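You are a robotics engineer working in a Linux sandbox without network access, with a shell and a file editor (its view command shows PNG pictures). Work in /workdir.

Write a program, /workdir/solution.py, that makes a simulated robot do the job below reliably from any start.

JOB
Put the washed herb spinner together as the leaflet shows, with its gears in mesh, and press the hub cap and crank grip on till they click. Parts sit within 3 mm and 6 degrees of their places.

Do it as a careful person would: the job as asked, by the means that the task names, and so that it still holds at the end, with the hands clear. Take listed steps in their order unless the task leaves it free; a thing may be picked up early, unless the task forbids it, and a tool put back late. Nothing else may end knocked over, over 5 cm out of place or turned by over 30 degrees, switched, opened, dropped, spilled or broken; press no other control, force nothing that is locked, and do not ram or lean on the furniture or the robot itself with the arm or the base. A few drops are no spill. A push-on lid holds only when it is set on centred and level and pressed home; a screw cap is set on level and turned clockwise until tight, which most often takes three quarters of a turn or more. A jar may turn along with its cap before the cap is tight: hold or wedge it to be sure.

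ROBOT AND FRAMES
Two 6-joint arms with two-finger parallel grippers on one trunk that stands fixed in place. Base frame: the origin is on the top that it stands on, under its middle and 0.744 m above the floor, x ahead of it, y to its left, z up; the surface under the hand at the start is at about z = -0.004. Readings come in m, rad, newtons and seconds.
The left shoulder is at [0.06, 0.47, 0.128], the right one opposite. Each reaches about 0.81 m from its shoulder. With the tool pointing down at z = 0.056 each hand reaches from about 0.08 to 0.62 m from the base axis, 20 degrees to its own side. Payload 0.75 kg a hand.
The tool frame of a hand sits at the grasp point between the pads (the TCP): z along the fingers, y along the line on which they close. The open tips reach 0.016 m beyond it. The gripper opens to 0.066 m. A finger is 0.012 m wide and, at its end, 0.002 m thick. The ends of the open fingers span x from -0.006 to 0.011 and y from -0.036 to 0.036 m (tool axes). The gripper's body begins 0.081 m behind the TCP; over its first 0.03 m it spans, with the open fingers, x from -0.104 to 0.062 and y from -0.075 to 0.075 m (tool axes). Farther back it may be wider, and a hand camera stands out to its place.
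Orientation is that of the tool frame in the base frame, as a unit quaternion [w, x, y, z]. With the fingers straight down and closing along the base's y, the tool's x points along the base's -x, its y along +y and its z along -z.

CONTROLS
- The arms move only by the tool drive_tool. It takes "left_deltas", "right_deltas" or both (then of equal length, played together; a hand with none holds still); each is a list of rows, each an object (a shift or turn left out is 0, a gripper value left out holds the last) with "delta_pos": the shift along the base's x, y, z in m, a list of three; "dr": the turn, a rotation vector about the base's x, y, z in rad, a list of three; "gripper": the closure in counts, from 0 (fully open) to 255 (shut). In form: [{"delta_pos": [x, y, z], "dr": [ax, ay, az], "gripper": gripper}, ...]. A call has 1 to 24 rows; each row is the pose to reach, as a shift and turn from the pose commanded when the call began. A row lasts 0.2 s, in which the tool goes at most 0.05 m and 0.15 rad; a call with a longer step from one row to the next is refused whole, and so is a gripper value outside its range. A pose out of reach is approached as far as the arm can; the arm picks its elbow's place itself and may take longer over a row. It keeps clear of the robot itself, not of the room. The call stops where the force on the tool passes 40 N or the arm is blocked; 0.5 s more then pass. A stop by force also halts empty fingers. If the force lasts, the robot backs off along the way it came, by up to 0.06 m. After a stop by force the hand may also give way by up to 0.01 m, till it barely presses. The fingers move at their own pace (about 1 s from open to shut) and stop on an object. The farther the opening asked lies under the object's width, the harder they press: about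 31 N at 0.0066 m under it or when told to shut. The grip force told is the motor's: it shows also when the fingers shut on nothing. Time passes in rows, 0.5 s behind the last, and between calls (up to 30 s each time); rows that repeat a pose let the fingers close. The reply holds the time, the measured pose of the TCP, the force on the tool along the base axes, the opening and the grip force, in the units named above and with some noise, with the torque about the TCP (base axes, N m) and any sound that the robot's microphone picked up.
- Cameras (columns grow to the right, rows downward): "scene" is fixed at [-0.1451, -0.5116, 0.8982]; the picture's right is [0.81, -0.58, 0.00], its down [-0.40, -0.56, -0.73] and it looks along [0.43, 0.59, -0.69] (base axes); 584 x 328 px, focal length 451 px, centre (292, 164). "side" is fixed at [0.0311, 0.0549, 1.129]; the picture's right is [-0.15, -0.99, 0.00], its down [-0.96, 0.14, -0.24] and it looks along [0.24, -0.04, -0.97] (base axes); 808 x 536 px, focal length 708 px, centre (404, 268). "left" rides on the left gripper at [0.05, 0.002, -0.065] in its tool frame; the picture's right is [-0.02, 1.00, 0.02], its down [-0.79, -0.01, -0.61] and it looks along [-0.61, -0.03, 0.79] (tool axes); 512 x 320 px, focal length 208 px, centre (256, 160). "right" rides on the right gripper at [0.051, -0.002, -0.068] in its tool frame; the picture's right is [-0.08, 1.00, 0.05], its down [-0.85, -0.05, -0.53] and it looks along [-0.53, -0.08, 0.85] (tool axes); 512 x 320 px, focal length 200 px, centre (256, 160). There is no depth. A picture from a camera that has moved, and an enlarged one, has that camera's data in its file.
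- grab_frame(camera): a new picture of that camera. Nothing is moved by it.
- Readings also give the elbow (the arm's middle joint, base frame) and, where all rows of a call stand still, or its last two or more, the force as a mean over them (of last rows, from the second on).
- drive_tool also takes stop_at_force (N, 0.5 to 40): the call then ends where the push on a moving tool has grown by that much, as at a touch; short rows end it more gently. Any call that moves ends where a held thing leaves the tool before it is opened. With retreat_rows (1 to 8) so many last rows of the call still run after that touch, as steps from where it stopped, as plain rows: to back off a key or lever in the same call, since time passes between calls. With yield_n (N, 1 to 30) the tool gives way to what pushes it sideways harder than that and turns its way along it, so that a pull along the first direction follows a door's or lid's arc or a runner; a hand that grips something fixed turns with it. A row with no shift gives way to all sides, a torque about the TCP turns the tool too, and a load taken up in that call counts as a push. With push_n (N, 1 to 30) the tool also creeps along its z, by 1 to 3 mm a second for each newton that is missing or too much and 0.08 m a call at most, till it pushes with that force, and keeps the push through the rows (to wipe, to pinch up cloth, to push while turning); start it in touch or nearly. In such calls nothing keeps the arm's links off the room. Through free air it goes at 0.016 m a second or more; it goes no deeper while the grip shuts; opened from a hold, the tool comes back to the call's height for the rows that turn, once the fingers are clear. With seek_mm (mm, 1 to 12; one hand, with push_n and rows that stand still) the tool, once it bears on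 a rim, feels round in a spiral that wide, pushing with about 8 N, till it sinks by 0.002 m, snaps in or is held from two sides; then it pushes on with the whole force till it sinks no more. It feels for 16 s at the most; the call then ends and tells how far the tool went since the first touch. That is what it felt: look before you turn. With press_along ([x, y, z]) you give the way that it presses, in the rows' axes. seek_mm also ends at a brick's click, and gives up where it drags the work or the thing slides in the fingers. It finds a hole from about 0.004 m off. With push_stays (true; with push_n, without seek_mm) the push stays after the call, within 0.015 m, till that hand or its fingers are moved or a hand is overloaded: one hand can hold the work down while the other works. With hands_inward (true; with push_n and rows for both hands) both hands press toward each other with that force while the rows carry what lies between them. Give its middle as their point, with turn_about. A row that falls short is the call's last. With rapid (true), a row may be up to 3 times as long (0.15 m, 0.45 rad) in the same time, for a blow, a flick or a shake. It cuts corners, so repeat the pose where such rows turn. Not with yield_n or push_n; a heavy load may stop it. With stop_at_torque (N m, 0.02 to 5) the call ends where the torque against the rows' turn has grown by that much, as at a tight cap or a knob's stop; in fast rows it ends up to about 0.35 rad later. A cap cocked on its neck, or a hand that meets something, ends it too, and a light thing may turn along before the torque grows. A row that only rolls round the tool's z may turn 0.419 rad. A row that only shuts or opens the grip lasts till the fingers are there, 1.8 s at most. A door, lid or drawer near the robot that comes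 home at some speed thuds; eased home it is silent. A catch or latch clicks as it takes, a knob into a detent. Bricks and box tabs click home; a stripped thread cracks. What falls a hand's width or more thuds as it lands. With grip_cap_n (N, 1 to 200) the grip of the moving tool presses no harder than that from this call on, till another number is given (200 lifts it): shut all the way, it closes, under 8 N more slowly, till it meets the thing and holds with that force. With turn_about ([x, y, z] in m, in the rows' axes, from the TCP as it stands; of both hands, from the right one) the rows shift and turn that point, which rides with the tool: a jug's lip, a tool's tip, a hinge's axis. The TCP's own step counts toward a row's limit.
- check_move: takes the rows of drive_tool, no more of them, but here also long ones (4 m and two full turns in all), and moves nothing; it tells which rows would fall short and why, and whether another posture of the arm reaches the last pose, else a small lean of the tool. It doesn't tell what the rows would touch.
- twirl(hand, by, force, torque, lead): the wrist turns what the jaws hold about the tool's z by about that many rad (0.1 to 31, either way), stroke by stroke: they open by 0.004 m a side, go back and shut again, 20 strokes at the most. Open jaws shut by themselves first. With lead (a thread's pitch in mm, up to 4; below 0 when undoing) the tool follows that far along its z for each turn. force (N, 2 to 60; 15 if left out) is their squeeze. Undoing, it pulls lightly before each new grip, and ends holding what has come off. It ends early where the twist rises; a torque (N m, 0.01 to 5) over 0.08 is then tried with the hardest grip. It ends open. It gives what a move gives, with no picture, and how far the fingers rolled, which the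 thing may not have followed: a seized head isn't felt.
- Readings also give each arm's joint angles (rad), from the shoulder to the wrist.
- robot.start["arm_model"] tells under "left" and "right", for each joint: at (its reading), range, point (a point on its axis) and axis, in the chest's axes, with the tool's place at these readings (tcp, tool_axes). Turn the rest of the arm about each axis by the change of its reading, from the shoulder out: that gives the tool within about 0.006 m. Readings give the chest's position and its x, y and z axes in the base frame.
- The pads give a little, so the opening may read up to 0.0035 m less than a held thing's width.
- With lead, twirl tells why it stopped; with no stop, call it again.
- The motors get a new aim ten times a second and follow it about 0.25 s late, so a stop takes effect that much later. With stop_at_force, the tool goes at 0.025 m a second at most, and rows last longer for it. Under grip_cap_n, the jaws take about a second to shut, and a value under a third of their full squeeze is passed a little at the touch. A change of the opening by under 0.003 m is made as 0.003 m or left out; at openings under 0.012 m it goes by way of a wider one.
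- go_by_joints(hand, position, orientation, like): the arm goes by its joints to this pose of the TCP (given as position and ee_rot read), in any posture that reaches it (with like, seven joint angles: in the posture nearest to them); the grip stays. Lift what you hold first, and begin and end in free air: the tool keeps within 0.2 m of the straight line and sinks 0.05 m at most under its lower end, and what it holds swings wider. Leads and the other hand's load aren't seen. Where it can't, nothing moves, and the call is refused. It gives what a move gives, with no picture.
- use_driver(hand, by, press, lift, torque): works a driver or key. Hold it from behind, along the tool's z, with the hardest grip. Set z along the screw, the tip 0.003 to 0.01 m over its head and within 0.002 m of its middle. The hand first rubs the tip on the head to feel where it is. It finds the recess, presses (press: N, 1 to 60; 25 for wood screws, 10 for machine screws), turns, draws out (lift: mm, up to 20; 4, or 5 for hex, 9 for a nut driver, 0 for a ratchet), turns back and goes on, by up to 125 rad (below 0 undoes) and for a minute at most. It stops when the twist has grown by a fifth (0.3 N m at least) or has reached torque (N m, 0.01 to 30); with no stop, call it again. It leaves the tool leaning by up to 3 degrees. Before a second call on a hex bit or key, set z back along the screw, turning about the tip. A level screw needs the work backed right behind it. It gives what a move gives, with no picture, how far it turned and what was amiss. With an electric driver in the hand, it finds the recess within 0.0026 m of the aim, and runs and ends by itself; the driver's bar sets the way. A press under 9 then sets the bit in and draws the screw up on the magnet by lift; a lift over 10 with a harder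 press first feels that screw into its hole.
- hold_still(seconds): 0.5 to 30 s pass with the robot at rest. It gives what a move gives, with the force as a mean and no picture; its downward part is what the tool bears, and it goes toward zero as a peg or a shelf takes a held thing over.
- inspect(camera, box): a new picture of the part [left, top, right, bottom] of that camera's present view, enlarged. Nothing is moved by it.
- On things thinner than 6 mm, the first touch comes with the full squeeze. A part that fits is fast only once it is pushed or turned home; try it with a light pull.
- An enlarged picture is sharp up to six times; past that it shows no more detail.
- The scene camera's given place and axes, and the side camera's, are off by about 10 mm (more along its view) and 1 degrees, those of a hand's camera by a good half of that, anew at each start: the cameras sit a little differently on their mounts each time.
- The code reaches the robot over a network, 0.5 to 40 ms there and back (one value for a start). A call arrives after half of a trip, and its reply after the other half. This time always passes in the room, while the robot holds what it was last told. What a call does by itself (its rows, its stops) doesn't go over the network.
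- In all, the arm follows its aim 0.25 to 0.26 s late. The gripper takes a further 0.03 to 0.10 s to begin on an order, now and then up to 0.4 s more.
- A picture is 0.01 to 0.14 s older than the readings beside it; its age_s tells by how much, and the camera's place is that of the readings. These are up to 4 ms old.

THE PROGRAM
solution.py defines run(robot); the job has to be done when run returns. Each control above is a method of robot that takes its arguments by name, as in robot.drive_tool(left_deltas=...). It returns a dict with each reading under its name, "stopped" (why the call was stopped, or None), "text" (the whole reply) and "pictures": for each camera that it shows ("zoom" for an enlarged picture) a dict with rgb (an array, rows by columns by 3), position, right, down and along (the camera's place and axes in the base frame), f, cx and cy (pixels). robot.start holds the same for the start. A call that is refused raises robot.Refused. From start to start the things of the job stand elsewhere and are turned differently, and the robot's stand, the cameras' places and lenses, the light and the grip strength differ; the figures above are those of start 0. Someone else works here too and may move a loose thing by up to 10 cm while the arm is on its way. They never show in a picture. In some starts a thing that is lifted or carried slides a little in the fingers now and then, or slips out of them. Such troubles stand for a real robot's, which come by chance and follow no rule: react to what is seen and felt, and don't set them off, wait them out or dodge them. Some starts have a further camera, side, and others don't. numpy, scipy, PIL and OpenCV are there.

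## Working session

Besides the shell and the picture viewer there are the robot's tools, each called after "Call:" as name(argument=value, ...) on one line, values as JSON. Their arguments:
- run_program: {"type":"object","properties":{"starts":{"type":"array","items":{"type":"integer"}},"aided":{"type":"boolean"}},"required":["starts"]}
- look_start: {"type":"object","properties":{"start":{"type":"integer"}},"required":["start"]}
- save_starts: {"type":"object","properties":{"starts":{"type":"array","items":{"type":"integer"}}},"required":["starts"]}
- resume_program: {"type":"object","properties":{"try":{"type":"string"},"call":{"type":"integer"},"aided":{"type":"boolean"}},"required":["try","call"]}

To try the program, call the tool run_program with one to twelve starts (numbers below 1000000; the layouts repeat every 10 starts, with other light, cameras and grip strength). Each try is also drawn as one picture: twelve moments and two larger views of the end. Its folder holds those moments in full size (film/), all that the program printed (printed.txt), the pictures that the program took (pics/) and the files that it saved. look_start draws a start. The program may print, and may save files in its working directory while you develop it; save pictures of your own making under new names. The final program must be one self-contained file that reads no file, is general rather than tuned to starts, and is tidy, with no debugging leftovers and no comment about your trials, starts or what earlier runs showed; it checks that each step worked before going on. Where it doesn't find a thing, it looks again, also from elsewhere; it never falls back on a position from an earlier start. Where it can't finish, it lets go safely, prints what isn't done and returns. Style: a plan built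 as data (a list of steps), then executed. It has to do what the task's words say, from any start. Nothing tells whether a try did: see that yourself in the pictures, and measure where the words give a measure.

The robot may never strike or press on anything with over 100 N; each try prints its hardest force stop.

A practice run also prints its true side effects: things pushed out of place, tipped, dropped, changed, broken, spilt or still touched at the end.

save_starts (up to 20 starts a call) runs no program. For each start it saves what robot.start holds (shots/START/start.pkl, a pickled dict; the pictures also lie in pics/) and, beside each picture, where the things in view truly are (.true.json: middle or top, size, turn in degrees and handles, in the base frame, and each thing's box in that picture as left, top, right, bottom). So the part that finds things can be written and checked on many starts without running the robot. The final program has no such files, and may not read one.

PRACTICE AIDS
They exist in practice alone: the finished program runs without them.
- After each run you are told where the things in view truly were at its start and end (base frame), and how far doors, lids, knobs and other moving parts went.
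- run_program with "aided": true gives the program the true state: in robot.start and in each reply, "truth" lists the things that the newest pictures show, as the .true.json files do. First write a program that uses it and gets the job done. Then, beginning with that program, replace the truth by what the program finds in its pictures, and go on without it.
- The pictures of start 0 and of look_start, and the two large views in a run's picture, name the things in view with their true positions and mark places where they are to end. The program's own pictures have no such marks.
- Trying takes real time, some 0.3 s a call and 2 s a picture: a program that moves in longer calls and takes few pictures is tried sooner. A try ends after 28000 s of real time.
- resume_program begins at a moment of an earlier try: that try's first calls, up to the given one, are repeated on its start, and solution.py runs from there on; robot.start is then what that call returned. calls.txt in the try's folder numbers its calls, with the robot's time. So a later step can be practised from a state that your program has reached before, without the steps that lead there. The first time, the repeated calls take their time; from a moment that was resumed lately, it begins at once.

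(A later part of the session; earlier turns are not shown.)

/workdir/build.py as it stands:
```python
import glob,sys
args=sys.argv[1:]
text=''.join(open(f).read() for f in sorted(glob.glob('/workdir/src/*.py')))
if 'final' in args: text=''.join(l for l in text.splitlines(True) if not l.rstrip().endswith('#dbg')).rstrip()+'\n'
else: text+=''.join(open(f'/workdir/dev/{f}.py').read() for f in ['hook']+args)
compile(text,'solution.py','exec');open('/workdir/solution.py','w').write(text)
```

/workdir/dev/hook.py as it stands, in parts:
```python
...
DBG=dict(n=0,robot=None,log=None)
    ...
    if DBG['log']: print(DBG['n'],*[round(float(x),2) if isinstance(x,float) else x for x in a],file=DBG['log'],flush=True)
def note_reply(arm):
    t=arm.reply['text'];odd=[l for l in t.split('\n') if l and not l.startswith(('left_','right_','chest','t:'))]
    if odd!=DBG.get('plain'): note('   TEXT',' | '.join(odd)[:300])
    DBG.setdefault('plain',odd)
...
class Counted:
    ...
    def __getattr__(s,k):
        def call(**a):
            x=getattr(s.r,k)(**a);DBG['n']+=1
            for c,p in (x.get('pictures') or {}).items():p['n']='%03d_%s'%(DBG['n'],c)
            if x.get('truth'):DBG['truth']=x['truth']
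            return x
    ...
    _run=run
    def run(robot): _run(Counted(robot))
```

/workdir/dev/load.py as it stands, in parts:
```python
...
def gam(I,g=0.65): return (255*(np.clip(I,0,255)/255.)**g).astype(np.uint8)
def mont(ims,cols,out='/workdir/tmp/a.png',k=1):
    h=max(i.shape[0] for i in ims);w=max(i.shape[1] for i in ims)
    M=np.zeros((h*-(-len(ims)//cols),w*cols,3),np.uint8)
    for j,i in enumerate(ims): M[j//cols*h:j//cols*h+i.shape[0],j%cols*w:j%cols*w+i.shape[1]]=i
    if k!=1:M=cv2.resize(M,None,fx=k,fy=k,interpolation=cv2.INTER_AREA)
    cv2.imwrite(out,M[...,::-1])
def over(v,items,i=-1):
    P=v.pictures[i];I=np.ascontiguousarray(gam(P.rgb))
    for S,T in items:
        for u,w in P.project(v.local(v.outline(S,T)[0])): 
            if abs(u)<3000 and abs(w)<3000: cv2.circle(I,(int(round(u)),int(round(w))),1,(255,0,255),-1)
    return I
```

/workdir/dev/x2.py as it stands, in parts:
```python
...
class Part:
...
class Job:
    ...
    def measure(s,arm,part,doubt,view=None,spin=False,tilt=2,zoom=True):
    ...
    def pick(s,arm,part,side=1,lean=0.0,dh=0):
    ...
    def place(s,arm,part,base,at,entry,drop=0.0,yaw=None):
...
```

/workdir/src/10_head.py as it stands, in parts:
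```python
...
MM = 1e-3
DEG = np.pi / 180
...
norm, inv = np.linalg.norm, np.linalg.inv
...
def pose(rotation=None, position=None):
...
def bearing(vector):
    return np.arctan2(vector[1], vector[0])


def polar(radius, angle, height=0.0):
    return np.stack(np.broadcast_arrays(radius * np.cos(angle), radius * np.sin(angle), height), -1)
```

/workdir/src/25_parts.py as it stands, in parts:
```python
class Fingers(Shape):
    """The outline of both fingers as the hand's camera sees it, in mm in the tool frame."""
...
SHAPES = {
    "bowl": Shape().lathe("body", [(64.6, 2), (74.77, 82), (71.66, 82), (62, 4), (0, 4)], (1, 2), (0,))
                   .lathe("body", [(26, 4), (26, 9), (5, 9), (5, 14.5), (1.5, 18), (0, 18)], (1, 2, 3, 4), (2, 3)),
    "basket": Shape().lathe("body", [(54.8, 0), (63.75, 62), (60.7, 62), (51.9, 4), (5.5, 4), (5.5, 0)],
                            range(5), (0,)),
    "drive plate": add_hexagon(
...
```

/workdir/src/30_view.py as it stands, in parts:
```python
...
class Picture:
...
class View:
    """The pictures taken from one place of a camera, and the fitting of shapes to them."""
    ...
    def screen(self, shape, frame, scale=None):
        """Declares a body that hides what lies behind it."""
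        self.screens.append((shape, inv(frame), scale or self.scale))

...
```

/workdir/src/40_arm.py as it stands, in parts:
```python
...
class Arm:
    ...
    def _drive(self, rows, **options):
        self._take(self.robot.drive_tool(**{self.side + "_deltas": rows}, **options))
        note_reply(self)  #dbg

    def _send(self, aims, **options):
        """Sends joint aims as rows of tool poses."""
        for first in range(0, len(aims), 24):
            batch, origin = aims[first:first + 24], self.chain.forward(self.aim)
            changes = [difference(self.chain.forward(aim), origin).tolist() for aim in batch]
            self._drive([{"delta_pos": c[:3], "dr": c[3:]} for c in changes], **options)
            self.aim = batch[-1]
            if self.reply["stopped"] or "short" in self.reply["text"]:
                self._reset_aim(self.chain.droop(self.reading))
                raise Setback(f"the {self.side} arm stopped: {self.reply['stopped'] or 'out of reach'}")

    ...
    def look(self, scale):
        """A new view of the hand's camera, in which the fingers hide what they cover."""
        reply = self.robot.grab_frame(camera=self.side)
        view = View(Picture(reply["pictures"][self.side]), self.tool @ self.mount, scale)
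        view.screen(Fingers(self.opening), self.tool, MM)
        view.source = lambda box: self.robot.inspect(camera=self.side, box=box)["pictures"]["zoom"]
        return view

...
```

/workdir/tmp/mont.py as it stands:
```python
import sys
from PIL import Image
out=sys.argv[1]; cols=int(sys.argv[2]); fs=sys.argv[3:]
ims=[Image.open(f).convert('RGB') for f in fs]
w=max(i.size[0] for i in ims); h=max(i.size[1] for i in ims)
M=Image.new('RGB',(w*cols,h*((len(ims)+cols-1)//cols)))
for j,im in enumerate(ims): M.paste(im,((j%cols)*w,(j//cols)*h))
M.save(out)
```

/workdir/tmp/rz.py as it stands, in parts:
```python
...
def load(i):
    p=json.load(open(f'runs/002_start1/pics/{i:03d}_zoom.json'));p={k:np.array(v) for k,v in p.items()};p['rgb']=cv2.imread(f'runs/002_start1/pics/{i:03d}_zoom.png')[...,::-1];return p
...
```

```bash
cd /workdir; grep -v -e '  see' -e 'snap' runs/010_start23/log.txt | tr -s ' ' | cut -c1-170; ls runs/010_start23/pics | grep png | sed -n '5,12p' | xargs; grep snap runs/010_start23/log.txt | xargs
```

```text
1 TEXT right joints allow a turn about the tool's z of: [2.967, -2.967]
1 move right [ 0. -0. 0. 0. 0. -0.] miss [-1.21 -0.16 -0.12 0.11 0.21 -0.09]
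2 TEXT left joints allow a turn about the tool's z of: [3.142, -2.793]
2 move left [0. 0. 1.38 0. 0. 0. ] miss [-0.25 0.05 -0.78 0.01 0.06 -0. ]
3 TEXT left joints allow a turn about the tool's z of: [2.967, -2.967]
3 move left [ 16.09 -184.18 -20.22 -0.53 -1.15 -37.24] miss [-0.21 0.86 -0.96 0.28 0.19 0.19]
4 cal True
5 TEXT left joints allow a turn about the tool's z of: [2.967, -2.967]
6 TEXT left joints allow a turn about the tool's z of: [2.967, -2.967]
7 TEXT left joints allow a turn about the tool's z of: [2.967, -2.967]
8 TEXT left joints allow a turn about the tool's z of: [2.967, -2.967]
9 TEXT left joints allow a turn about the tool's z of: [2.967, -2.967]
10 TEXT left joints allow a turn about the tool's z of: [2.967, -2.967]
10 friction left [ 6.77 11.5 8.83 2.17 2.73 3.9 ] [0.98 1. 1.97 1.55 0.87 1.21]
13 TEXT left joints allow a turn about the tool's z of: [2.967, -2.967]
13 move left [ 12.57 60.01 -87.53 0.23 1.64 9.63] miss [-0.87 0.01 -2.52 0.14 0.03 0.08]
16 TEXT left joints allow a turn about the tool's z of: [2.967, -2.967]
16 move left [-71.7 -95.59 2.52 -0.14 -0.01 -17.77] miss [-0.06 -0.34 1.3 -0.09 0.15 -0.16]
19 TEXT left joints allow a turn about the tool's z of: [2.967, -2.967]
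19 move left [ 52.27 36.03 -46.3 0.11 -0.14 9.01] miss [ 1.03 1.41 0.04 0.11 -0.03 0.03]
20 offsets [-1.01 -0.01 0.06 2.34 0.08 -0.59] scale 96.44 [ 1.99 -1.3 -0.22] [-0.13 -0.13 -0.2 -0.01 0. 0.12 0.45 -0.31 0.09 -0.02 0.06 0.04 0.27 -0.06 0.03 -0.05 -0.36 0
21 TEXT left joints allow a turn about the tool's z of: [2.967, -2.967]
22 TEXT left joints allow a turn about the tool's z of: [2.793, -3.142]
22 move left [ 0. 0. -45.85 0. 0. 0. ] miss [-1.81 -1. 0.14 0.23 -0.23 0.17]
25 TEXT left joints allow a turn about the tool's z of: [2.793, -3.142]
25 move left [ 3.33 1.07 -37.57 -0.23 0.23 -0.17] miss [ 0.24 0.36 -0.45 -0.22 0.09 0.11]
28 TEXT left joints allow a turn about the tool's z of: [2.793, -3.142]
28 move left [ -0.54 -0.44 -14.41 0.22 -0.09 -0.11] miss [ 0.95 -0.19 0.79 0.06 -0.23 -0.24]
31 TEXT left joints allow a turn about the tool's z of: [2.793, -3.142]
31 move left [-0.39 0.44 -8.28 -0.06 0.23 0.24] miss [-0.26 -0.83 -0.09 -0.05 -0.13 0.15]
34 TEXT left joints allow a turn about the tool's z of: [2.793, -3.142]
34 grip 2.3 2.89 33.2
36 closed [ 1.55 -1.27 -0.65 0.23 -0.03 0.06]
37 TEXT left joints allow a turn about the tool's z of: [2.793, -3.142]
37 move left [ 0. 0. 40. 0. 0. 0.] miss [-0.28 0.32 0.56 0.08 0.29 -0.18]
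42 truth basket [0.436, 0.433, 0.07] [0.04, 0.101] -75.0 1
42 lifted [ 1.43 -1.41 -0.73 0.32 -0.07 0.06] 2.3
43 TEXT left joints allow a turn about the tool's z of: [2.793, -3.142]
43 move left [ 0. -0. -10. 0. 0. -0.] miss [ 1.88 0.91 0.32 0.02 0.03 -0.07]
46 ERR basket [ 1.75 0.85 98.77] tilt [0.01 0.16] spin 0.0 F [0.8, 0.0, 2.9]
47 TEXT left joints allow a turn about the tool's z of: [2.793, -3.142]
47 move left [ -1.63 -1.31 -15.63 0.16 -0.01 -0. ] miss [-1.25 -0.29 -0.22 -0.11 0.11 0.23]
50 ERR basket [-0.61 -0.82 82.2 ] tilt [-0.08 0.05] spin 0.0 F [0.3, 0.1, 2.6]
51 TEXT left joints allow a turn about the tool's z of: [2.793, -3.142]
51 move left [ 1.07 0.62 -6.22 0.05 0.08 -0. ] miss [-0.03 -1.19 -0.08 -0.1 -0.18 -0.12]
54 ERR basket [ 0.08 -1. 76.48] tilt [0.1 0.1] spin 0.0 F [0.4, -0.6, 2.8]
55 TEXT left joints allow a turn about the tool's z of: [2.793, -3.142]
55 trim [-0.08 1. ] 0.0
58 ERR basket [-1.89 0.7 76.55] tilt [ 0.64 -0.33] spin 0.0 F [-0.7, 1.0, -1.6]
59 TEXT left joints allow a turn about the tool's z of: [2.793, -3.142]
59 trim [ 1.89 -0.7 ] 0.0
62 ERR basket [ 1.44 -0.28 76.02] tilt [-0.24 0.03] spin 0.0 F [1.5, 0.3, -0.9]
63 TEXT left joints allow a turn about the tool's z of: [2.793, -3.142]
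63 trim [-1.44 0.28] 0.0
66 ERR basket [-0.78 -0.1 76.22] tilt [ 0.17 -0.15] spin 0.0 F [-0.7, 0.2, -1.3]
67 TEXT left joints allow a turn about the tool's z of: [2.793, -3.142]
67 trim [0.78 0.1 ] 0.0
70 ERR basket [ 0.56 -0.23 76.24] tilt [ 0.07 -0.19] spin 0.0 F [-0.3, 0.5, -1.4]
72 TEXT left joints allow a turn about the tool's z of: [2.793, -3.142]
72 move left [ 0. 0. -14.6 0. 0. 0. ] miss [-0.01 0.43 -0.53 0.07 -0.1 -0.04]
75 ERR basket [ 0.67 0.28 61.27] tilt [-0.02 -0.51] spin 0.0 F [1.2, -0.7, 2.4]
76 TEXT left joints allow a turn about the tool's z of: [2.793, -3.142]
76 move left [ 0. 0. -14.6 0. 0. 0. ] miss [-0.22 -0.33 -0.72 -0.13 0. 0.02]
79 ERR basket [ 1.05 0.03 45.73] tilt [-0.59 -0.1 ] spin 0.0 F [1.0, -0.6, 2.7]
80 TEXT left joints allow a turn about the tool's z of: [2.793, -3.142]
80 move left [ -1.05 -0.03 -14.6 0. 0. 0. ] miss [-0.99 -0.25 0.24 0.15 0.05 0.01]
83 ERR basket [-0.87 -0.22 30.54] tilt [-0.45 -0.22] spin 0.0 F [1.5, 0.3, 3.3]
84 TEXT left joints allow a turn about the tool's z of: [2.793, -3.142]
84 move left [ 0. 0. -14.6 0. 0. 0. ] miss [ 0.17 -0.12 0.62 -0.14 -0.25 -0.02]
87 ERR basket [-2.71 -0.37 17.79] tilt [0.61 0.29] spin 0.0 F [1.6, -0.1, 2.9]
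88 TEXT left joints allow a turn about the tool's z of: [2.793, -3.142]
88 move left [ 2.71 0.37 -13.79 0. 0. 0. ] miss [ 1.2 -0.68 4.36 -0.2 -0.15 0.04]
91 ERR basket [ 3.06 -3.16 7.66] tilt [-0.46 -0.02] spin 0.0 F [-1.8, -0.6, 10.0]
91 STUCK
93 TEXT left joints allow a turn about the tool's z of: [2.793, -3.142]
95 ERR basket [ 0.54 -0.68 0.19] tilt [-0.2 -0.13] spin 0.0 F [0.4, -1.5, 1.8]
97 TEXT left joints allow a turn about the tool's z of: [2.793, -3.142]
97 move left [ 0. 0. 20. 0. 0. 0.] miss [ 2.11 -0.51 -3.95 0.17 -0.03 -0.06]
98 TEXT left joints allow a turn about the tool's z of: [2.793, -3.142]
98 move left [ 0. 0. 30. 0. 0. 0.] miss [-1.28 0.75 -1.18 0.01 -0. 0.03]
99 TEXT left joints allow a turn about the tool's z of: [2.793, -3.142]
101 ERR basket [ 0.29 -0.36 -0.07] tilt [-0.23 -0.15] spin 0.0 F [1.4, -0.9, -2.2]
101 truth basket [0.368, 0.238, 0.038] [0.008, 0.067] -109.0 0
102 TEXT left joints allow a turn about the tool's z of: [2.793, -3.142]
103 TEXT left joints allow a turn about the tool's z of: [2.967, -2.967]
103 move left [ 0. -0. -56.46 -0. 0. -0. ] miss [-1.63 1.96 1.06 0.02 0.28 0.28]
105 spin lead 0.15
106 TEXT left joints allow a turn about the tool's z of: [2.967, -2.967]
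106 move left [ 1.95 -3.5 -39.21 -0.02 -0.28 -0.28] miss [ 0. -1.84 -0.67 0.01 0.22 0.06]
109 TEXT left joints allow a turn about the tool's z of: [2.967, -2.967]
109 move left [ 0.23 1.5 -12.75 -0.01 -0.22 -0.06] miss [ 1.98 1.46 -1.57 0.09 0.15 -0.01]
112 TEXT left joints allow a turn about the tool's z of: [2.967, -2.967]
112 move left [-1.91 -1.07 -6.52 -0.09 -0.15 0.01] miss [-0.12 -1.11 0.96 0.03 -0.08 -0.12]
115 TEXT left joints allow a turn about the tool's z of: [2.967, -2.967]
115 trim [-0.16 1.05] 0.0
118 TEXT left joints allow a turn about the tool's z of: [2.967, -2.967]
118 grip 6.5 7.72 33.0
120 closed [-0.14 -0.08 -0.01 0.19 -0.02 -0.47]
121 TEXT left joints allow a turn about the tool's z of: [2.967, -2.967]
121 move left [ 0. 0. 40. 0. 0. 0.] miss [-1. -0.82 1.52 -0.39 -0.31 0.1 ]
126 truth drive plate [0.286, 0.412, 0.067] [0.04, 0.094] -70.0 0
126 lifted [-0.15 -0.05 0.01 0.14 -0.02 -1.35] 6.5
127 TEXT left joints allow a turn about the tool's z of: [2.967, -2.967]
127 move left [ 0. -0. -10. 0. 0. -0.] miss [ 1.3 -0.92 -2.11 0.33 0.39 -0.37]
130 ERR drive plate [ 0.69 -1.02 40.7 ] tilt [ 0.06 -0.19] spin 0.0 F [1.2, -0.9, 2.1]
131 TEXT left joints allow a turn about the tool's z of: [2.967, -2.967]
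131 move left [ -0.56 1.15 -13.69 -0.19 -0.06 0. ] miss [-0.67 1.72 -1.31 -0.14 -0.2 0.31]
134 ERR drive plate [ 0.08 1.89 25.31] tilt [-0.74 0.22] spin 0.0 F [0.2, -1.7, 2.1]
135 TEXT left joints allow a turn about the tool's z of: [2.967, -2.967]
135 move left [ 0.97 -2.18 -5.36 0.22 0.74 -0. ] miss [-0.27 -0.53 0.66 0.1 0.16 -0.33]
138 ERR drive plate [-0.17 -0.24 20.65] tilt [ 0.82 -0.32] spin 0.0 F [-7.1, 4.9, -3.1]
140 TEXT left joints allow a turn about the tool's z of: [2.967, -2.967]
140 move left [ 0. 0. -6. 0. 0. 0.] miss [ 0.57 0.3 -0.69 -0.07 -0.38 -0.04]
143 ERR drive plate [ 0.76 0.08 14.07] tilt [ 0.58 -0.29] spin 0.0 F [0.9, -0.4, 1.6]
144 TEXT left joints allow a turn about the tool's z of: [2.967, -2.967]
144 move left [ 0. 0. -6. 0. 0. 0.] miss [ 0.28 -0.21 -0.2 0. -0. 0. ]
147 ERR drive plate [ 1.11 -0.09 7.77] tilt [ 0.47 -0.26] spin 0.0 F [0.6, 0.1, 2.3]
148 TEXT left joints allow a turn about the tool's z of: [2.967, -2.967]
148 move left [-1.11 0.09 -6. 0. 0. 0. ] miss [-0.37 0.54 0.58 -0.03 -0.05 0.35]
151 ERR drive plate [-0.93 -0.01 2.09] tilt [ 0.5 -0.3] spin 0.0 F [1.5, 0.1, 1.5]
152 TEXT left joints allow a turn about the tool's z of: [2.967, -2.967]
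152 move left [ 0. 0. -2.09 0. 0. 0. ] miss [ 1.09 -0.82 0.52 -0.1 -0.14 0. ]
155 ERR drive plate [ 0.24 -0.72 0.4 ] tilt [ 0.35 -0.25] spin 0.0 F [0.6, -1.1, 3.0]
156 TEXT left joints allow a turn about the tool's z of: [2.967, -2.967]
158 ERR drive plate [ 0. -0.31 0.33] tilt [-0.19 0.02] spin 0.0 F [1.5, -2.0, 1.6]
160 TEXT left joints allow a turn about the tool's z of: [2.967, -2.967]
160 move left [ 0. 0. 20. 0. 0. 0.] miss [-0.09 0.05 3.1 -0.04 -0.04 -0.02]
161 TEXT left joints allow a turn about the tool's z of: [2.967, -2.967]
161 move left [ 0. 0. 30. 0. 0. 0.] miss [-0.01 0.24 -1.15 -0.03 -0.12 -0.03]
162 TEXT left joints allow a turn about the tool's z of: [2.967, -2.967]
164 spin lead 0.1
164 ERR drive plate [-0.31 -0.06 -0.65] tilt [-0.04 -0.01] spin 0.0 F [-0.6, -0.8, -2.3]
164 truth drive plate [0.368, 0.239, 0.088] [0.062, 0.114] -93.0 0
165 TEXT left joints allow a turn about the tool's z of: [2.967, -2.967]
166 TEXT left joints allow a turn about the tool's z of: [2.967, -3.142]
166 move left [ 0. -0. -79.43 0. 0. -0. ] miss [ 0.4 0.42 -1.32 0.04 0.22 0.04]
168 spin lead 0.53
169 TEXT left joints allow a turn about the tool's z of: [2.967, -3.142]
169 move left [ 2.55 -1.35 -38.67 -0.04 -0.22 -0.04] miss [ 0.87 1.37 -1.67 0.19 0.08 -0.01]
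172 TEXT left joints allow a turn about the tool's z of: [2.967, -3.142]
172 move left [ -1.48 -1.64 -12.95 -0.19 -0.08 0.01] miss [-0.59 -1.44 0.78 -0.08 -0.29 -0.05]
175 TEXT left joints allow a turn about the tool's z of: [2.967, -3.142]
175 move left [ 0.71 0.9 -7.82 0.08 0.29 0.05] miss [-0.15 1.74 -0.45 -0.26 -0.06 0.04]
178 TEXT left joints allow a turn about the tool's z of: [2.967, -3.142]
178 trim [ 0.86 -1.2 ] 0.0
181 TEXT left joints allow a turn about the tool's z of: [2.967, -3.142]
181 grip 2.3 3.18 33.0
183 closed [-3.2 0.36 0.7 -0.87 -0.01 -3.66]
184 TEXT left joints allow a turn about the tool's z of: [2.967, -3.142]
184 move left [ 0. 0. 40. 0. 0. 0.] miss [ 0.41 1. -8.69 0.87 0.61 0.26]
189 truth lid [0.458, 0.04, 0.044] [0.029, 0.059] -87.0 1
189 lifted [-3.21 0.34 0.61 -0.76 -0.05 -3.66] 2.3
190 TEXT left joints allow a turn about the tool's z of: [2.793, -3.142]
190 move left [ 0. -0. -10. 0. 0. 0.] miss [-1.03 -0.06 2.17 -0.34 -0.58 -0.16]
193 ERR lid [-0.75 -0.09 72.03] tilt [-0.63 0.27] spin 0.0 F [0.2, -1.3, 2.5]
194 TEXT left joints allow a turn about the tool's z of: [2.793, -3.142]
194 move left [ 1.17 -0.02 -17.14 0.27 0.63 -0. ] miss [ 0.37 -1.12 0.6 -0.31 0.1 0.01]
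197 ERR lid [ 0.13 0.32 57.36] tilt [0.02 0.68] spin 0.0 F [-0.4, -1.7, 2.5]
198 TEXT left joints allow a turn about the tool's z of: [2.793, -3.142]
198 move left [-0.07 -1.02 -8.87 0.68 -0.02 -0. ] miss [-0.8 0.4 0.55 -0. 0.01 0.1 ]
200 ERR lid [-0.69 0.06 48.53] tilt [0.02 0. ] spin 0.0 F [1.1, -0.3, 1.8]
201 TEXT left joints allow a turn about the tool's z of: [2.793, -3.142]
201 trim [ 0.69 -0.06] 0.0
203 ERR lid [ 0.97 0.37 48.51] tilt [-0.42 -0.09] spin 0.0 F [3.0, -1.4, -0.5]
204 TEXT left joints allow a turn about the tool's z of: [2.793, -3.142]
204 trim [-0.97 -0.37] 0.0
206 ERR lid [-0.71 0.56 48.38] tilt [ 0. -0.14] spin 0.0 F [1.0, 0.1, -0.2]
207 TEXT left joints allow a turn about the tool's z of: [2.793, -3.142]
207 trim [ 0.71 -0.56] 0.0
209 ERR lid [ 0.15 -0.36 48.67] tilt [-0.2 0.09] spin 0.0 F [0.6, 0.0, -1.4]
211 TEXT left joints allow a turn about the tool's z of: [2.793, -3.142]
211 move left [ 0. 0. -9. 0. 0. 0.] miss [-0.95 1.04 -1.09 0.22 0.14 0.02]
213 ERR lid [-0.9 0.81 38.47] tilt [-0.04 -0.14] spin 0.0 F [1.6, -0.1, 2.5]
214 TEXT left joints allow a turn about the tool's z of: [2.793, -3.142]
214 move left [ 0.9 -0.81 -9. 0. 0. 0. ] miss [ 0.54 -1.65 -0.92 -0.24 0.19 -0.09]
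216 ERR lid [ 0.39 -1.76 28.83] tilt [0.13 0.1 ] spin 0.0 F [0.9, -0.6, 2.0]
217 TEXT left joints allow a turn about the tool's z of: [2.793, -3.142]
217 move left [-0.39 1.76 -9. 0. 0. 0. ] miss [ 0.53 -1.2 0.38 -0.06 -0.3 -0.14]
219 ERR lid [ 0.62 -1.16 20.1 ] tilt [-0.2 0.15] spin 0.0 F [0.1, -1.4, 2.6]
220 TEXT left joints allow a turn about the tool's z of: [2.793, -3.142]
220 move left [-0.62 1.16 -9. 0. 0. 0. ] miss [-0.59 1.46 -0.84 0.09 0.01 0.13]
222 ERR lid [-0.53 1.45 10.23] tilt [-0.15 0.09] spin 0.0 F [0.3, -1.9, 2.6]
223 TEXT left joints allow a turn about the tool's z of: [2.793, -3.142]
223 move left [ 0.53 -1.45 -9. 0. 0. 0. ] miss [ 0.93 0.56 3.75 0.43 -0.03 -0.03]
225 ERR lid [-0.23 1.28 5.1 ] tilt [ 2.3 -1.26] spin 0.0 F [-0.5, 1.6, 6.3]
225 STUCK
227 TEXT left joints allow a turn about the tool's z of: [2.793, -3.142]
229 ERR lid [-0.24 1.07 1.71] tilt [-0.15 0.35] spin 0.0 F [-2.5, 1.5, -1.0]
231 TEXT left joints allow a turn about the tool's z of: [2.793, -3.142]
231 move left [ 0. 0. 20. 0. 0. 0.] miss [-0.74 -0.75 -0.76 -0.49 -0.26 0.02]
232 TEXT left joints allow a turn about the tool's z of: [2.793, -3.142]
232 move left [ 0. 0. 30. 0. 0. 0.] miss [ 0.37 -1.03 0.98 -0.23 -0.08 -0.22]
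233 TEXT left joints allow a turn about the tool's z of: [2.793, -3.142]
235 spin lead 0.49
235 ERR lid [-0.18 0.87 1.92] tilt [-0.12 0.35] spin 0.0 F [-0.8, -0.8, -3.6]
235 truth lid [0.368, 0.239, 0.083] [0.07, 0.096] -77.0 0
005_left.png 013_left.png 014_zoom.png 016_left.png 017_zoom.png 020_left.png 021_zoom.png 023_left.png
42 snap scene 71 snap scene 92 snap scene 96 snap scene 126 snap scene 139 snap scene 159 snap scene 189 snap scene 210 snap scene 226 snap scene 230 snap scene
```

```bash
cd /workdir
python tmp/mont.py tmp/a.png 3 $(ls runs/010_start23/pics/{092,096,139,189,226,230}_zoom.png runs/010_start23/pics/{090,224,234}_left.png)
```

```text
ls: cannot access 'runs/010_start23/pics/092_zoom.png': No such file or directory
ls: cannot access 'runs/010_start23/pics/096_zoom.png': No such file or directory
ls: cannot access 'runs/010_start23/pics/139_zoom.png': No such file or directory
ls: cannot access 'runs/010_start23/pics/189_zoom.png': No such file or directory
ls: cannot access 'runs/010_start23/pics/226_zoom.png': No such file or directory
ls: cannot access 'runs/010_start23/pics/230_zoom.png': No such file or directory
ls: cannot access 'runs/010_start23/pics/090_left.png': No such file or directory
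ls: cannot access 'runs/010_start23/pics/224_left.png': No such file or directory
```

```bash
cd /workdir && sed -i "s/p\['n'\]='%03d_%s'%(DBG\['n'\],c)/p['n']='%03d_%s'%(DBG['n']+1,c)/; s/('left_','right_','chest','t:')/('left_','right_','chest','t:','left joints','right joints')/" dev/hook.py; ls runs/010_start23/pics | grep png | sed -n '/089/,/100/p' | head | xargs; python tmp/mont.py tmp/a.png 3 runs/010_start23/pics/{093,097,140,190,227,231}_zoom.png runs/010_start23/pics/{090,225,235}_left.png
```

```text
089_left.png 090_zoom.png 091_zoom.png 093_left.png 094_zoom.png 095_zoom.png 098_left.png 099_zoom.png 100_zoom.pngTraceback (most recent call last):
  File "/workdir/tmp/mont.py", line 4, in <module>
    ims=[Image.open(f).convert('RGB') for f in fs]
         ~~~~~~~~~~^^^
    fp = builtins.open(filename, "rb")
FileNotFoundError: [Errno 2] No such file or directory: 'runs/010_start23/pics/093_zoom.png'
```

View /workdir/tmp/a.png

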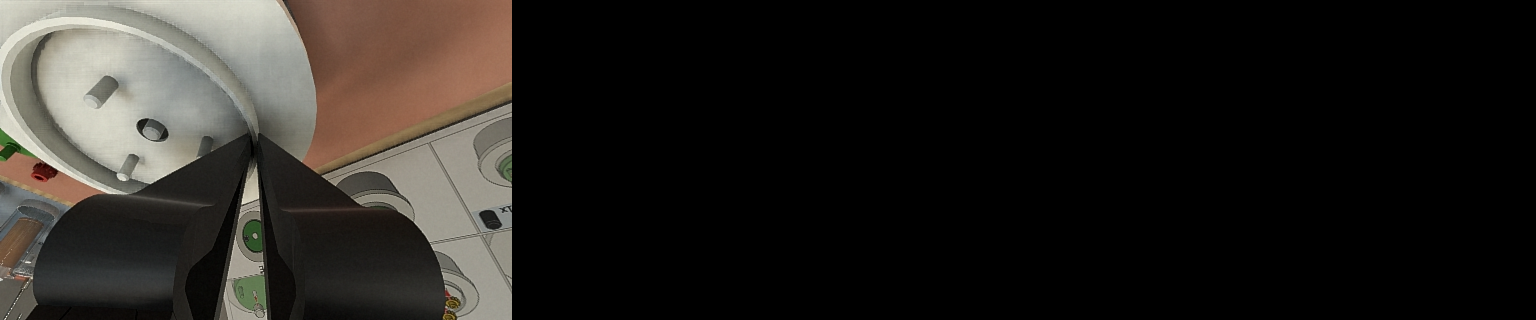

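```bash
cd /workdir && ls runs/010_start23/pics/*.png | wc -l; grep -c -e grab -e inspect runs/010_start23/calls.txt; ls runs/010_start23/pics | tail -2; du -sh runs/010_start23; df -h /workdir | tail -1
cat >> dev/load.py <<'EOF'
import json,os
class Run:
    def __init__(s,name):
        s.d=sorted(glob.glob(f'/workdir/runs/*{name}'))[-1]
        fs=sorted((f for f in glob.glob(s.d+'/pics/*.png') if not os.path.basename(f).startswith('000')),key=lambda f:int(os.path.basename(f).split('_')[0]))
        ns=[int(l.split()[0]) for l in open(s.d+'/calls.txt') if l[:1].isdigit() and ('grab_frame' in l or 'inspect' in l)]
        s.files=dict(zip(ns[len(ns)-len(fs):],fs));s.views=[];s.arm=[]
        with open(s.d+'/views.pkl','rb') as f:
            while True:
                try:x=pickle.load(f);(s.views if 'pics' in x else s.arm).append(x)
                except EOFError:break
    def data(s,n):
        f=s.files[n];j=json.load(open(f[:-3]+'json'));j['rgb']=cv2.imread(f)[...,::-1];return j
    def img(s,n): return gam(cv2.imread(s.files[n])[...,::-1])
    def view(s,x):
        ps=[Picture(s.data(int(str(p).split('_')[0]))) for p in x['pics']];v=View(ps[0],x['camera'],x['scale']);v.pictures=ps
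        v.screens=[(SHAPES[k] if isinstance(k,str) else Fingers(2*(k or 0)*MM),b,c) for k,b,c in x['screens']];return v
    def show(s,n,kind=None,i=-1):
        x=[x for x in s.views if x['n']<=n and (kind is None or x['items'][0][0]==kind)][-1];return over(s.view(x),[(SHAPES[k],T) for k,T in x['items']],i)
EOF
sed -i "s/p\['n'\]='%03d_%s'%(DBG\['n'\]+1,c)/p['n']=DBG['n']/" dev/hook.py; cat runs/010_start23/pics/090_zoom.json | tr -d ' \n' | cut -c1-400
python -c "
exec(open('dev/load.py').read());r=Run('010_start23');mont([r.img(n) for n in (92,96,139,189,226,230)]+[r.img(n) for n in (89,150,235)],3)"
```

```text
162
158
256_zoom.json
256_zoom.png
42M	runs/010_start23
/dev/vda        252G  2.1G   80G   3% /
{"position":[0.3698,0.3063,0.1719],"right":[0.5822,0.8129,0.0154],"down":[0.6638,-0.4862,0.5684],"along":[0.4696,-0.3207,-0.8226],"f":303.9,"cx":349.2,"cy":218.2,"age_s":0.025}
```

View /workdir/tmp/a.png

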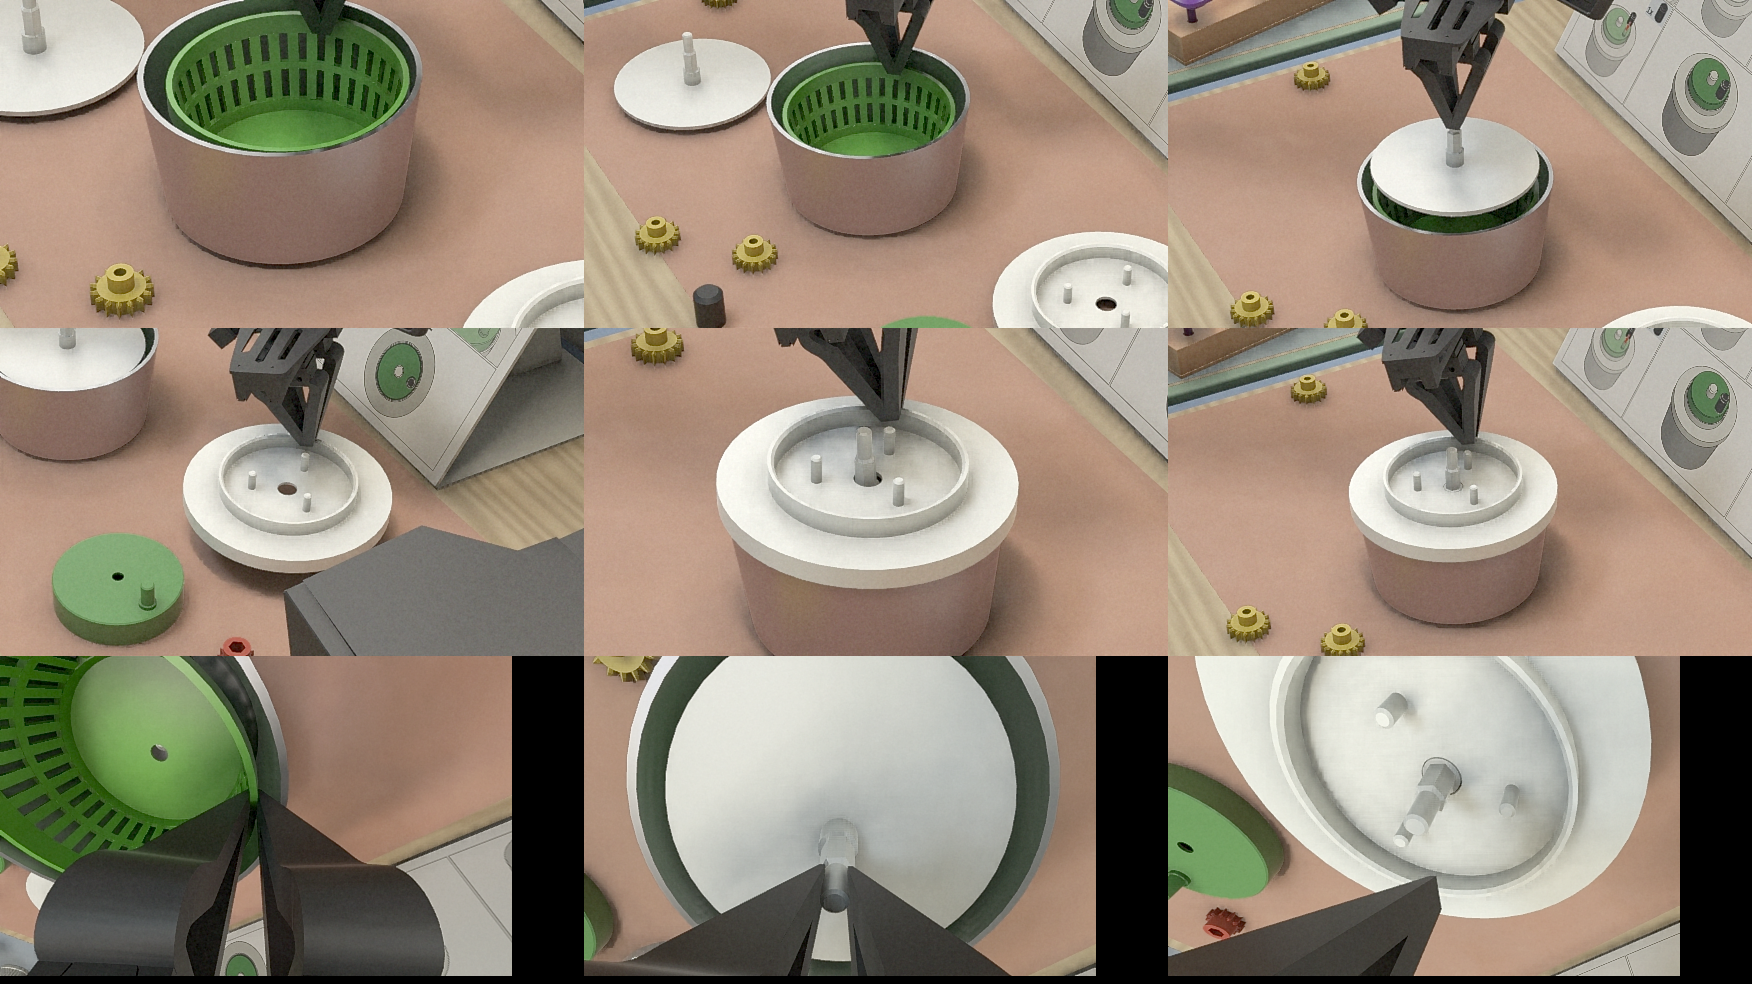

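```bash
cd /workdir && python - <<'EOF'
s=open('dev/hook.py').read()
s=s.replace("def note_reply(arm):\n","def note_reply(arm):\n    if DBG['log']: pickle.dump(dict(n=DBG['n'],side=arm.side,aim=arm.aim,q=arm.reading,strain=arm.strain,wanted=arm.wanted,off=arm.offsets,F=arm.reply[arm.side+'_wrist_force'],pos=arm.reply[arm.side+'_position']),DBG['views'])\n")
s=s.replace("if odd!=DBG.get('plain'): note","if odd: note")
open('dev/hook.py','w').write(s)
s=open('src/40_arm.py').read()
s=s.replace("""            self._drive([{"delta_pos": c[:3], "dr": c[3:]} for c in changes], **options)
            self.aim = batch[-1]
""","""            self.aim = batch[-1]
            self._drive([{"delta_pos": c[:3], "dr": c[3:]} for c in changes], **options)
""")
open('src/40_arm.py','w').write(s)
s=open('dev/x2.py').read()
s=s[:s.index('def run(robot)')]+'''def run(robot):
    robot=Counted(robot);now=robot.start;robot.start=pickle.load(open('/workdir/runs/009_start23/log.pkl','rb'))[0];j=Job(robot);a=j.a;DBG['n']=235
    PP,j.scale,d=pickle.load(open('/workdir/runs/010_start23/state.pkl','rb'));a.__dict__.update(d);a.reply=now
    P={k:[Part(k,p) for p in v] for k,v in PP.items()}
    bowl,basket,plate,lid,pin,wheel,cap,grip=(P[k][0] for k in('bowl','basket','drive plate','lid','pinion','crank wheel','hub cap','crank grip'));j.placed=[lid,plate]
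    ln=lambda p:float(np.clip((norm(p.pose[:2,3]-a.chain.shoulder[:2])-0.56)/0.19,0,0.8))
    yaw=lambda p:bearing(p.pose[:3,0])-bearing(lid.pose[:3,0])
    v=a.look(j.scale);j.measure(a,lid,3*MM,v);v.screen(lid.shape,lid.pose);j.measure(a,plate,2*MM,v,spin=True)
    j.pick(a,pin,lean=ln(pin));j.place(a,pin,lid,(0,0,15),32,yaw=(yaw(plate),60*DEG))
    for k,p in enumerate(P['idler']):
        b=k*120*DEG;j.pick(a,p);j.place(a,p,lid,polar(27,b,15),12,yaw=(b+np.pi+12*DEG-(yaw(pin)-b)*12/15,24*DEG))
    j.pick(a,wheel);j.place(a,wheel,lid,(0,0,15),14)
    for p,at,en in((cap,(0,0,24),8),(grip,(36,0,27),17)):
        j.pick(a,p);j.place(a,p,wheel,at,en)
    pickle.dump(({k:[p.pose for p in v] for k,v in P.items()},j.scale,{k:v for k,v in a.__dict__.items() if k not in('robot','chain','reply')}),open('state.pkl','wb'))
'''
open('dev/x3.py','w').write(s)
EOF
python build.py x3
```

```text
(no output)
```

Call:
resume_program(try="010_start23", call=235, aided=true)

```text
start 23: the program ran to its end; ended at 412 s after 487 calls; force stops 0; side effects: none; picture: runs/011_start23/film.png
truly, at the start (base frame, m): spinner bowl middle [0.367, 0.237, 0.038], turned -86.0 degrees; spinner basket middle [0.438, 0.434, 0.029], turned -74.0 degrees; drive plate middle [0.286, 0.413, 0.026], turned -70.0 degrees; spinner lid middle [0.455, 0.041, 0.012], turned -91.0 degrees; pinion gear middle [0.365, -0.064, 0.008], turned -120.0 degrees; idler gear middle [0.206, 0.243, 0.008], turned -44.0 degrees; idler gear middle [0.261, 0.194, 0.008], turned -91.0 degrees; idler gear middle [0.348, 0.533, 0.008], turned -116.0 degrees; crank wheel middle [0.318, 0.027, 0.02], turned -77.0 degrees; hub cap middle [0.218, -0.023, 0.006], turned 99.0 degrees;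 crank grip middle [0.214, 0.147, 0.013], turned 138.0 degrees; seal ring middle [0.301, -0.459, 0.015], turned -90.0 degrees; carbon cartridge middle [0.345, -0.331, 0.045], turned -83.0 degrees; filter base middle [0.483, -0.537, 0.022], turned -107.0 degrees; seal ring middle [0.3, -0.558, 0.015], turned -90.0 degrees; seal rest middle [0.3, -0.558, 0.006], turned -90.0 degrees
truly, at the end (base frame, m): spinner bowl middle [0.374, 0.244, 0.038], turned -88.0 degrees; spinner basket middle [0.374, 0.244, 0.038], turned -109.0 degrees; drive plate middle [0.374, 0.244, 0.088], turned -92.0 degrees; spinner lid middle [0.374, 0.245, 0.083], turned -81.0 degrees; pinion gear middle [0.403, 0.231, 0.09], turned -94.0 degrees; idler gear middle [0.378, 0.214, 0.099], turned -27.0 degrees; idler gear middle [0.394, 0.261, 0.09], turned -57.0 degrees; idler gear middle [0.35, 0.254, 0.09], turned -160.0 degrees; crank wheel middle [0.372, 0.241, 0.115], turned -129.0 degrees; hub cap middle [0.369, 0.24, 0.123], turned 137.0 degrees; crank grip middle [0.347, 0.213, 0.128], turned 167.0 degrees; seal ring middle [0.301, -0.459, 0.015], turned -90.0 degrees; seal ring middle [0.3, -0.558, 0.015], turned -90.0 degrees; carbon cartridge middle [0.345, -0.331, 0.045], turned -83.0 degrees; seal rest middle [0.3, -0.558, 0.006], turned -90.0 degrees; seal ring middle [0.326, -0.625, 0.01], turned -85.0 degrees
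```

```bash
cd /workdir && grep -e ERR -e STUCK -e TEXT -e lifted -e ' grip ' -e trim runs/011_start23/log.txt | grep -v see | sed 's/ F .*//' | tr -s ' ' | cut -c1-110 | head -48; grep snap runs/011_start23/log.txt | cut -d' ' -f1 | xargs;  grep -e see -e spin.lead runs/011_start23/log.txt | tr -s ' ' | sed -n '1,20p' | cut -c1-190
```

```text
252 trim [ 0.47 -2.3 ] 0.0
255 grip 17.1 18.9 32.9
263 lifted [ 1.27 -0.12 1.18 1.78 -0.35 6.79] 17.1
267 ERR pinion [-0.35 -5.48 54.18] tilt [0.3 2.09] spin 4.99
271 ERR pinion [-6.17 -9.13 45.83] tilt [4.36 1.57] spin -1.31
275 ERR pinion [ 17.16 -15.2 58.6 ] tilt [0.46 2.16] spin -5.47
276 trim [-17.16 15.2 ] 0.0
279 ERR pinion [-4.48 -7.71 53.04] tilt [5.86 0.07] spin -4.84
280 trim [4.48 7.71] 0.0
283 ERR pinion [-4.53 -4.94 52.74] tilt [ 6.25 -0.17] spin -7.35
284 trim [4.53 4.94] 0.0
287 ERR pinion [-3.39 -1.87 52.71] tilt [ 6.14 -0.39] spin -9.75
288 trim [3.39 1.87] 0.0
291 ERR pinion [-1.86 -0.54 53.03] tilt [ 5.64 -0.42] spin -10.96
296 ERR pinion [ 3.57 -1.35 42.17] tilt [ 6.57 -1.54] spin -10.74
300 ERR pinion [ 9.52 -5.38 51.64] tilt [ 5.06 -1.33] spin -11.07
300 STUCK
304 ERR pinion [14.82 -4.32 51.51] tilt [ 3.24 -1.49] spin -11.0
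310 ERR pinion [11.71 -4.72 48.82] tilt [ 1.87 -1.31] spin -21.25
325 trim [4.44 0.09] 0.0
328 grip 12.2 13.5 33.3
336 lifted [-3.59 0.88 0.8 3.17 1.18 -3.01] 12.2
340 ERR idler [ 1.47 2.57 36.81] tilt [ 0.29 -0.4 ] spin -3.21
344 ERR idler [-1.67 -0.69 19.52] tilt [0.03 0.23] spin -5.04
348 ERR idler [ 2.03 1.74 17.08] tilt [-0.39 -0.16] spin 0.01
349 trim [-2.03 -1.74] 0.0
352 ERR idler [-0.36 0.78 17.19] tilt [ 0.23 -0.26] spin -1.46
353 trim [ 0.36 -0.78] 0.0
356 ERR idler [ 0.58 -1.1 17.17] tilt [-0.13 0.57] spin 0.2
357 trim [-0.58 1.1 ] 0.0
360 ERR idler [-0.59 0.46 17.21] tilt [0.12 0.11] spin 0.13
361 trim [ 0.59 -0.46] 0.0
364 ERR idler [ 0.68 -0.21 17.32] tilt [-0.03 -0.09] spin -1.24
369 ERR idler [ 2.85 0.32 16.43] tilt [-1.98 -1.5 ] spin -1.13
369 STUCK
373 ERR idler [ 5.26 1.29 15.58] tilt [-8.61 -5.88] spin -0.3
379 ERR idler [ 6.16 0.97 16.66] tilt [-9.13 -6.66] spin -2.25
393 trim [ 0.58 -3.78] 0.0
396 grip 30.4 13.5 33.3
404 lifted [ 1.24 1.09 -0.07 -0.14 0.4 -1.95] 30.4
408 ERR idler [-6.51 -3.18 36.05] tilt [-0.13 -0.3 ] spin 0.36
412 ERR idler [-0.48 -0.57 22.2 ] tilt [ 0.36 -0.22] spin -0.05
416 ERR idler [ 1.24 -1.1 14.36] tilt [-0.11 0.24] spin 0.0
417 trim [-1.24 1.1 ] 0.0
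420 ERR idler [-0.75 0.43 14.42] tilt [ 0.52 -0.16] spin 0.2
421 trim [ 0.75 -0.43] 0.0
424 ERR idler [ 0.76 -0.05 14.37] tilt [ 0.02 -0.02] spin 0.09
425 trim [-0.76 0.05] 0.0
263 292 301 305 336 365 370 374 404 433 453 480 493 506 536 565 570 574 604 633 645 675 704 713 717
237 see lid 0.59 790 {'pins': 0.32, 'body': 0.71} d [-0.01 0.01 0.01 -0. -0.01 0.06] z 68.03 tilt [-0.04 0.01] yaw -76.5
238 spin lead 0.32
238 see drive plate 0.63 193 {'shaft': 0.7, 'hex': 0.49} d [ 0.22 -0.6 1.32 -0.2 -0.15 3.32] z 62.49 tilt [-0.15 0.24] yaw -92.1
242 spin lead 0.35
242 see pinion 0.61 202 {'teeth': 0.36, 'body': 0.77, 'hex': 0.91} d [ 2.51 -0.74 1.16 -0.38 0.69 0.32] z 0.16 tilt [0.69 0.39] yaw -119.68
245 see pinion 0.54 201 {'teeth': 0.28, 'body': 0.7, 'hex': 0.88} d [-0.48 -0.82 0.44 0.25 -0.98 1.19] z 0.59 tilt [-0.3 0.14] yaw -118.5
248 see pinion 0.57 199 {'teeth': 0.34, 'body': 0.7, 'hex': 0.87} d [ 0.48 0.32 -0.87 -0.75 0.81 -1.02] z -0.27 tilt [0.52 0.89] yaw -119.52
251 see pinion 0.61 199 {'teeth': 0.33, 'body': 0.81, 'hex': 0.91} d [-0.41 0.24 -0.13 0.62 -0.19 -0.93] z -0.4 tilt [0.34 0.26] yaw -120.45
254 see pinion 0.6 201 {'teeth': 0.31, 'body': 0.8, 'hex': 0.9} d [ 0.59 0.45 0.04 0.32 -0.58 1.92] z -0.36 tilt [-0.24 -0.06] yaw -118.53
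257 see pinion 0.33 150 {'teeth': 0.17, 'body': 0.68, 'hex': 0.28} d [ 0.07 -2.06 -0.42 -0.71 0.06 -1.42] z -0.78 tilt [-0.18 0.65] yaw -119.95
260 see pinion 0.36 151 {'teeth': 0.18, 'body': 0.78, 'hex': 0.26} d [ 0.22 -0.12 -0.21 -0.29 -0.53 -2.29] z 35.57 tilt [-0.37 0.21] yaw -122.13
262 see pinion 0.36 151 {'teeth': 0.2, 'body': 0.75, 'hex': 0.28} d [ 0.16 -0.04 -0.07 0.09 -0.34 -3.35] z 35.5 tilt [-0.7 0.16] yaw -125.48
266 see pinion 0.46 155 {'teeth': 0.31, 'body': 0.73, 'hex': 0.5} d [ 0.68 -0.45 -0.64 -0.52 -0.69 -7.8 ] z 136.28 tilt [0.56 1.94] yaw -97.08
267 see lid 0.58 699 {'pins': 0.42, 'body': 0.65} d [-0.43 0.96 -0.4 0.16 0.3 0.02] z 67.64 tilt [ 0.26 -0.15] yaw -76.49
270 see pinion 0.55 156 {'teeth': 0.31, 'body': 0.82, 'hex': 0.79} d [-2. 0.53 1.65 -0.07 1.47 -3.43] z 127.97 tilt [4.48 1.62] yaw -90.58
271 see lid 0.56 696 {'pins': 0.32, 'body': 0.68} d [ 0.46 -0.05 0.03 -0.19 -0.14 0.2 ] z 67.67 tilt [0.12 0.04] yaw -76.29
274 see pinion 0.55 154 {'teeth': 0.33, 'body': 0.81, 'hex': 0.77} d [ 0.02 0.03 -0.05 0.08 0.02 -0.79] z 140.79 tilt [0.61 2.11] yaw -86.25
275 see lid 0.6 584 {'pins': 0.35, 'body': 0.69} d [-0.62 0.19 0.05 0.09 0.03 0.17] z 67.71 tilt [ 0.15 -0.05] yaw -76.11
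278 see pinion 0.54 154 {'teeth': 0.31, 'body': 0.82, 'hex': 0.77} d [-0.12 0.02 0.13 -0.01 0.04 0.12] z 135.99 tilt [ 5.94 -0.06] yaw -87.24
279 see lid 0.5 714 {'pins': 0.35, 'body': 0.57} d [ 1.32 -0.38 0.76 0.09 -0.07 -0.36] z 68.48 tilt [ 0.08 -0.14] yaw -76.48
```

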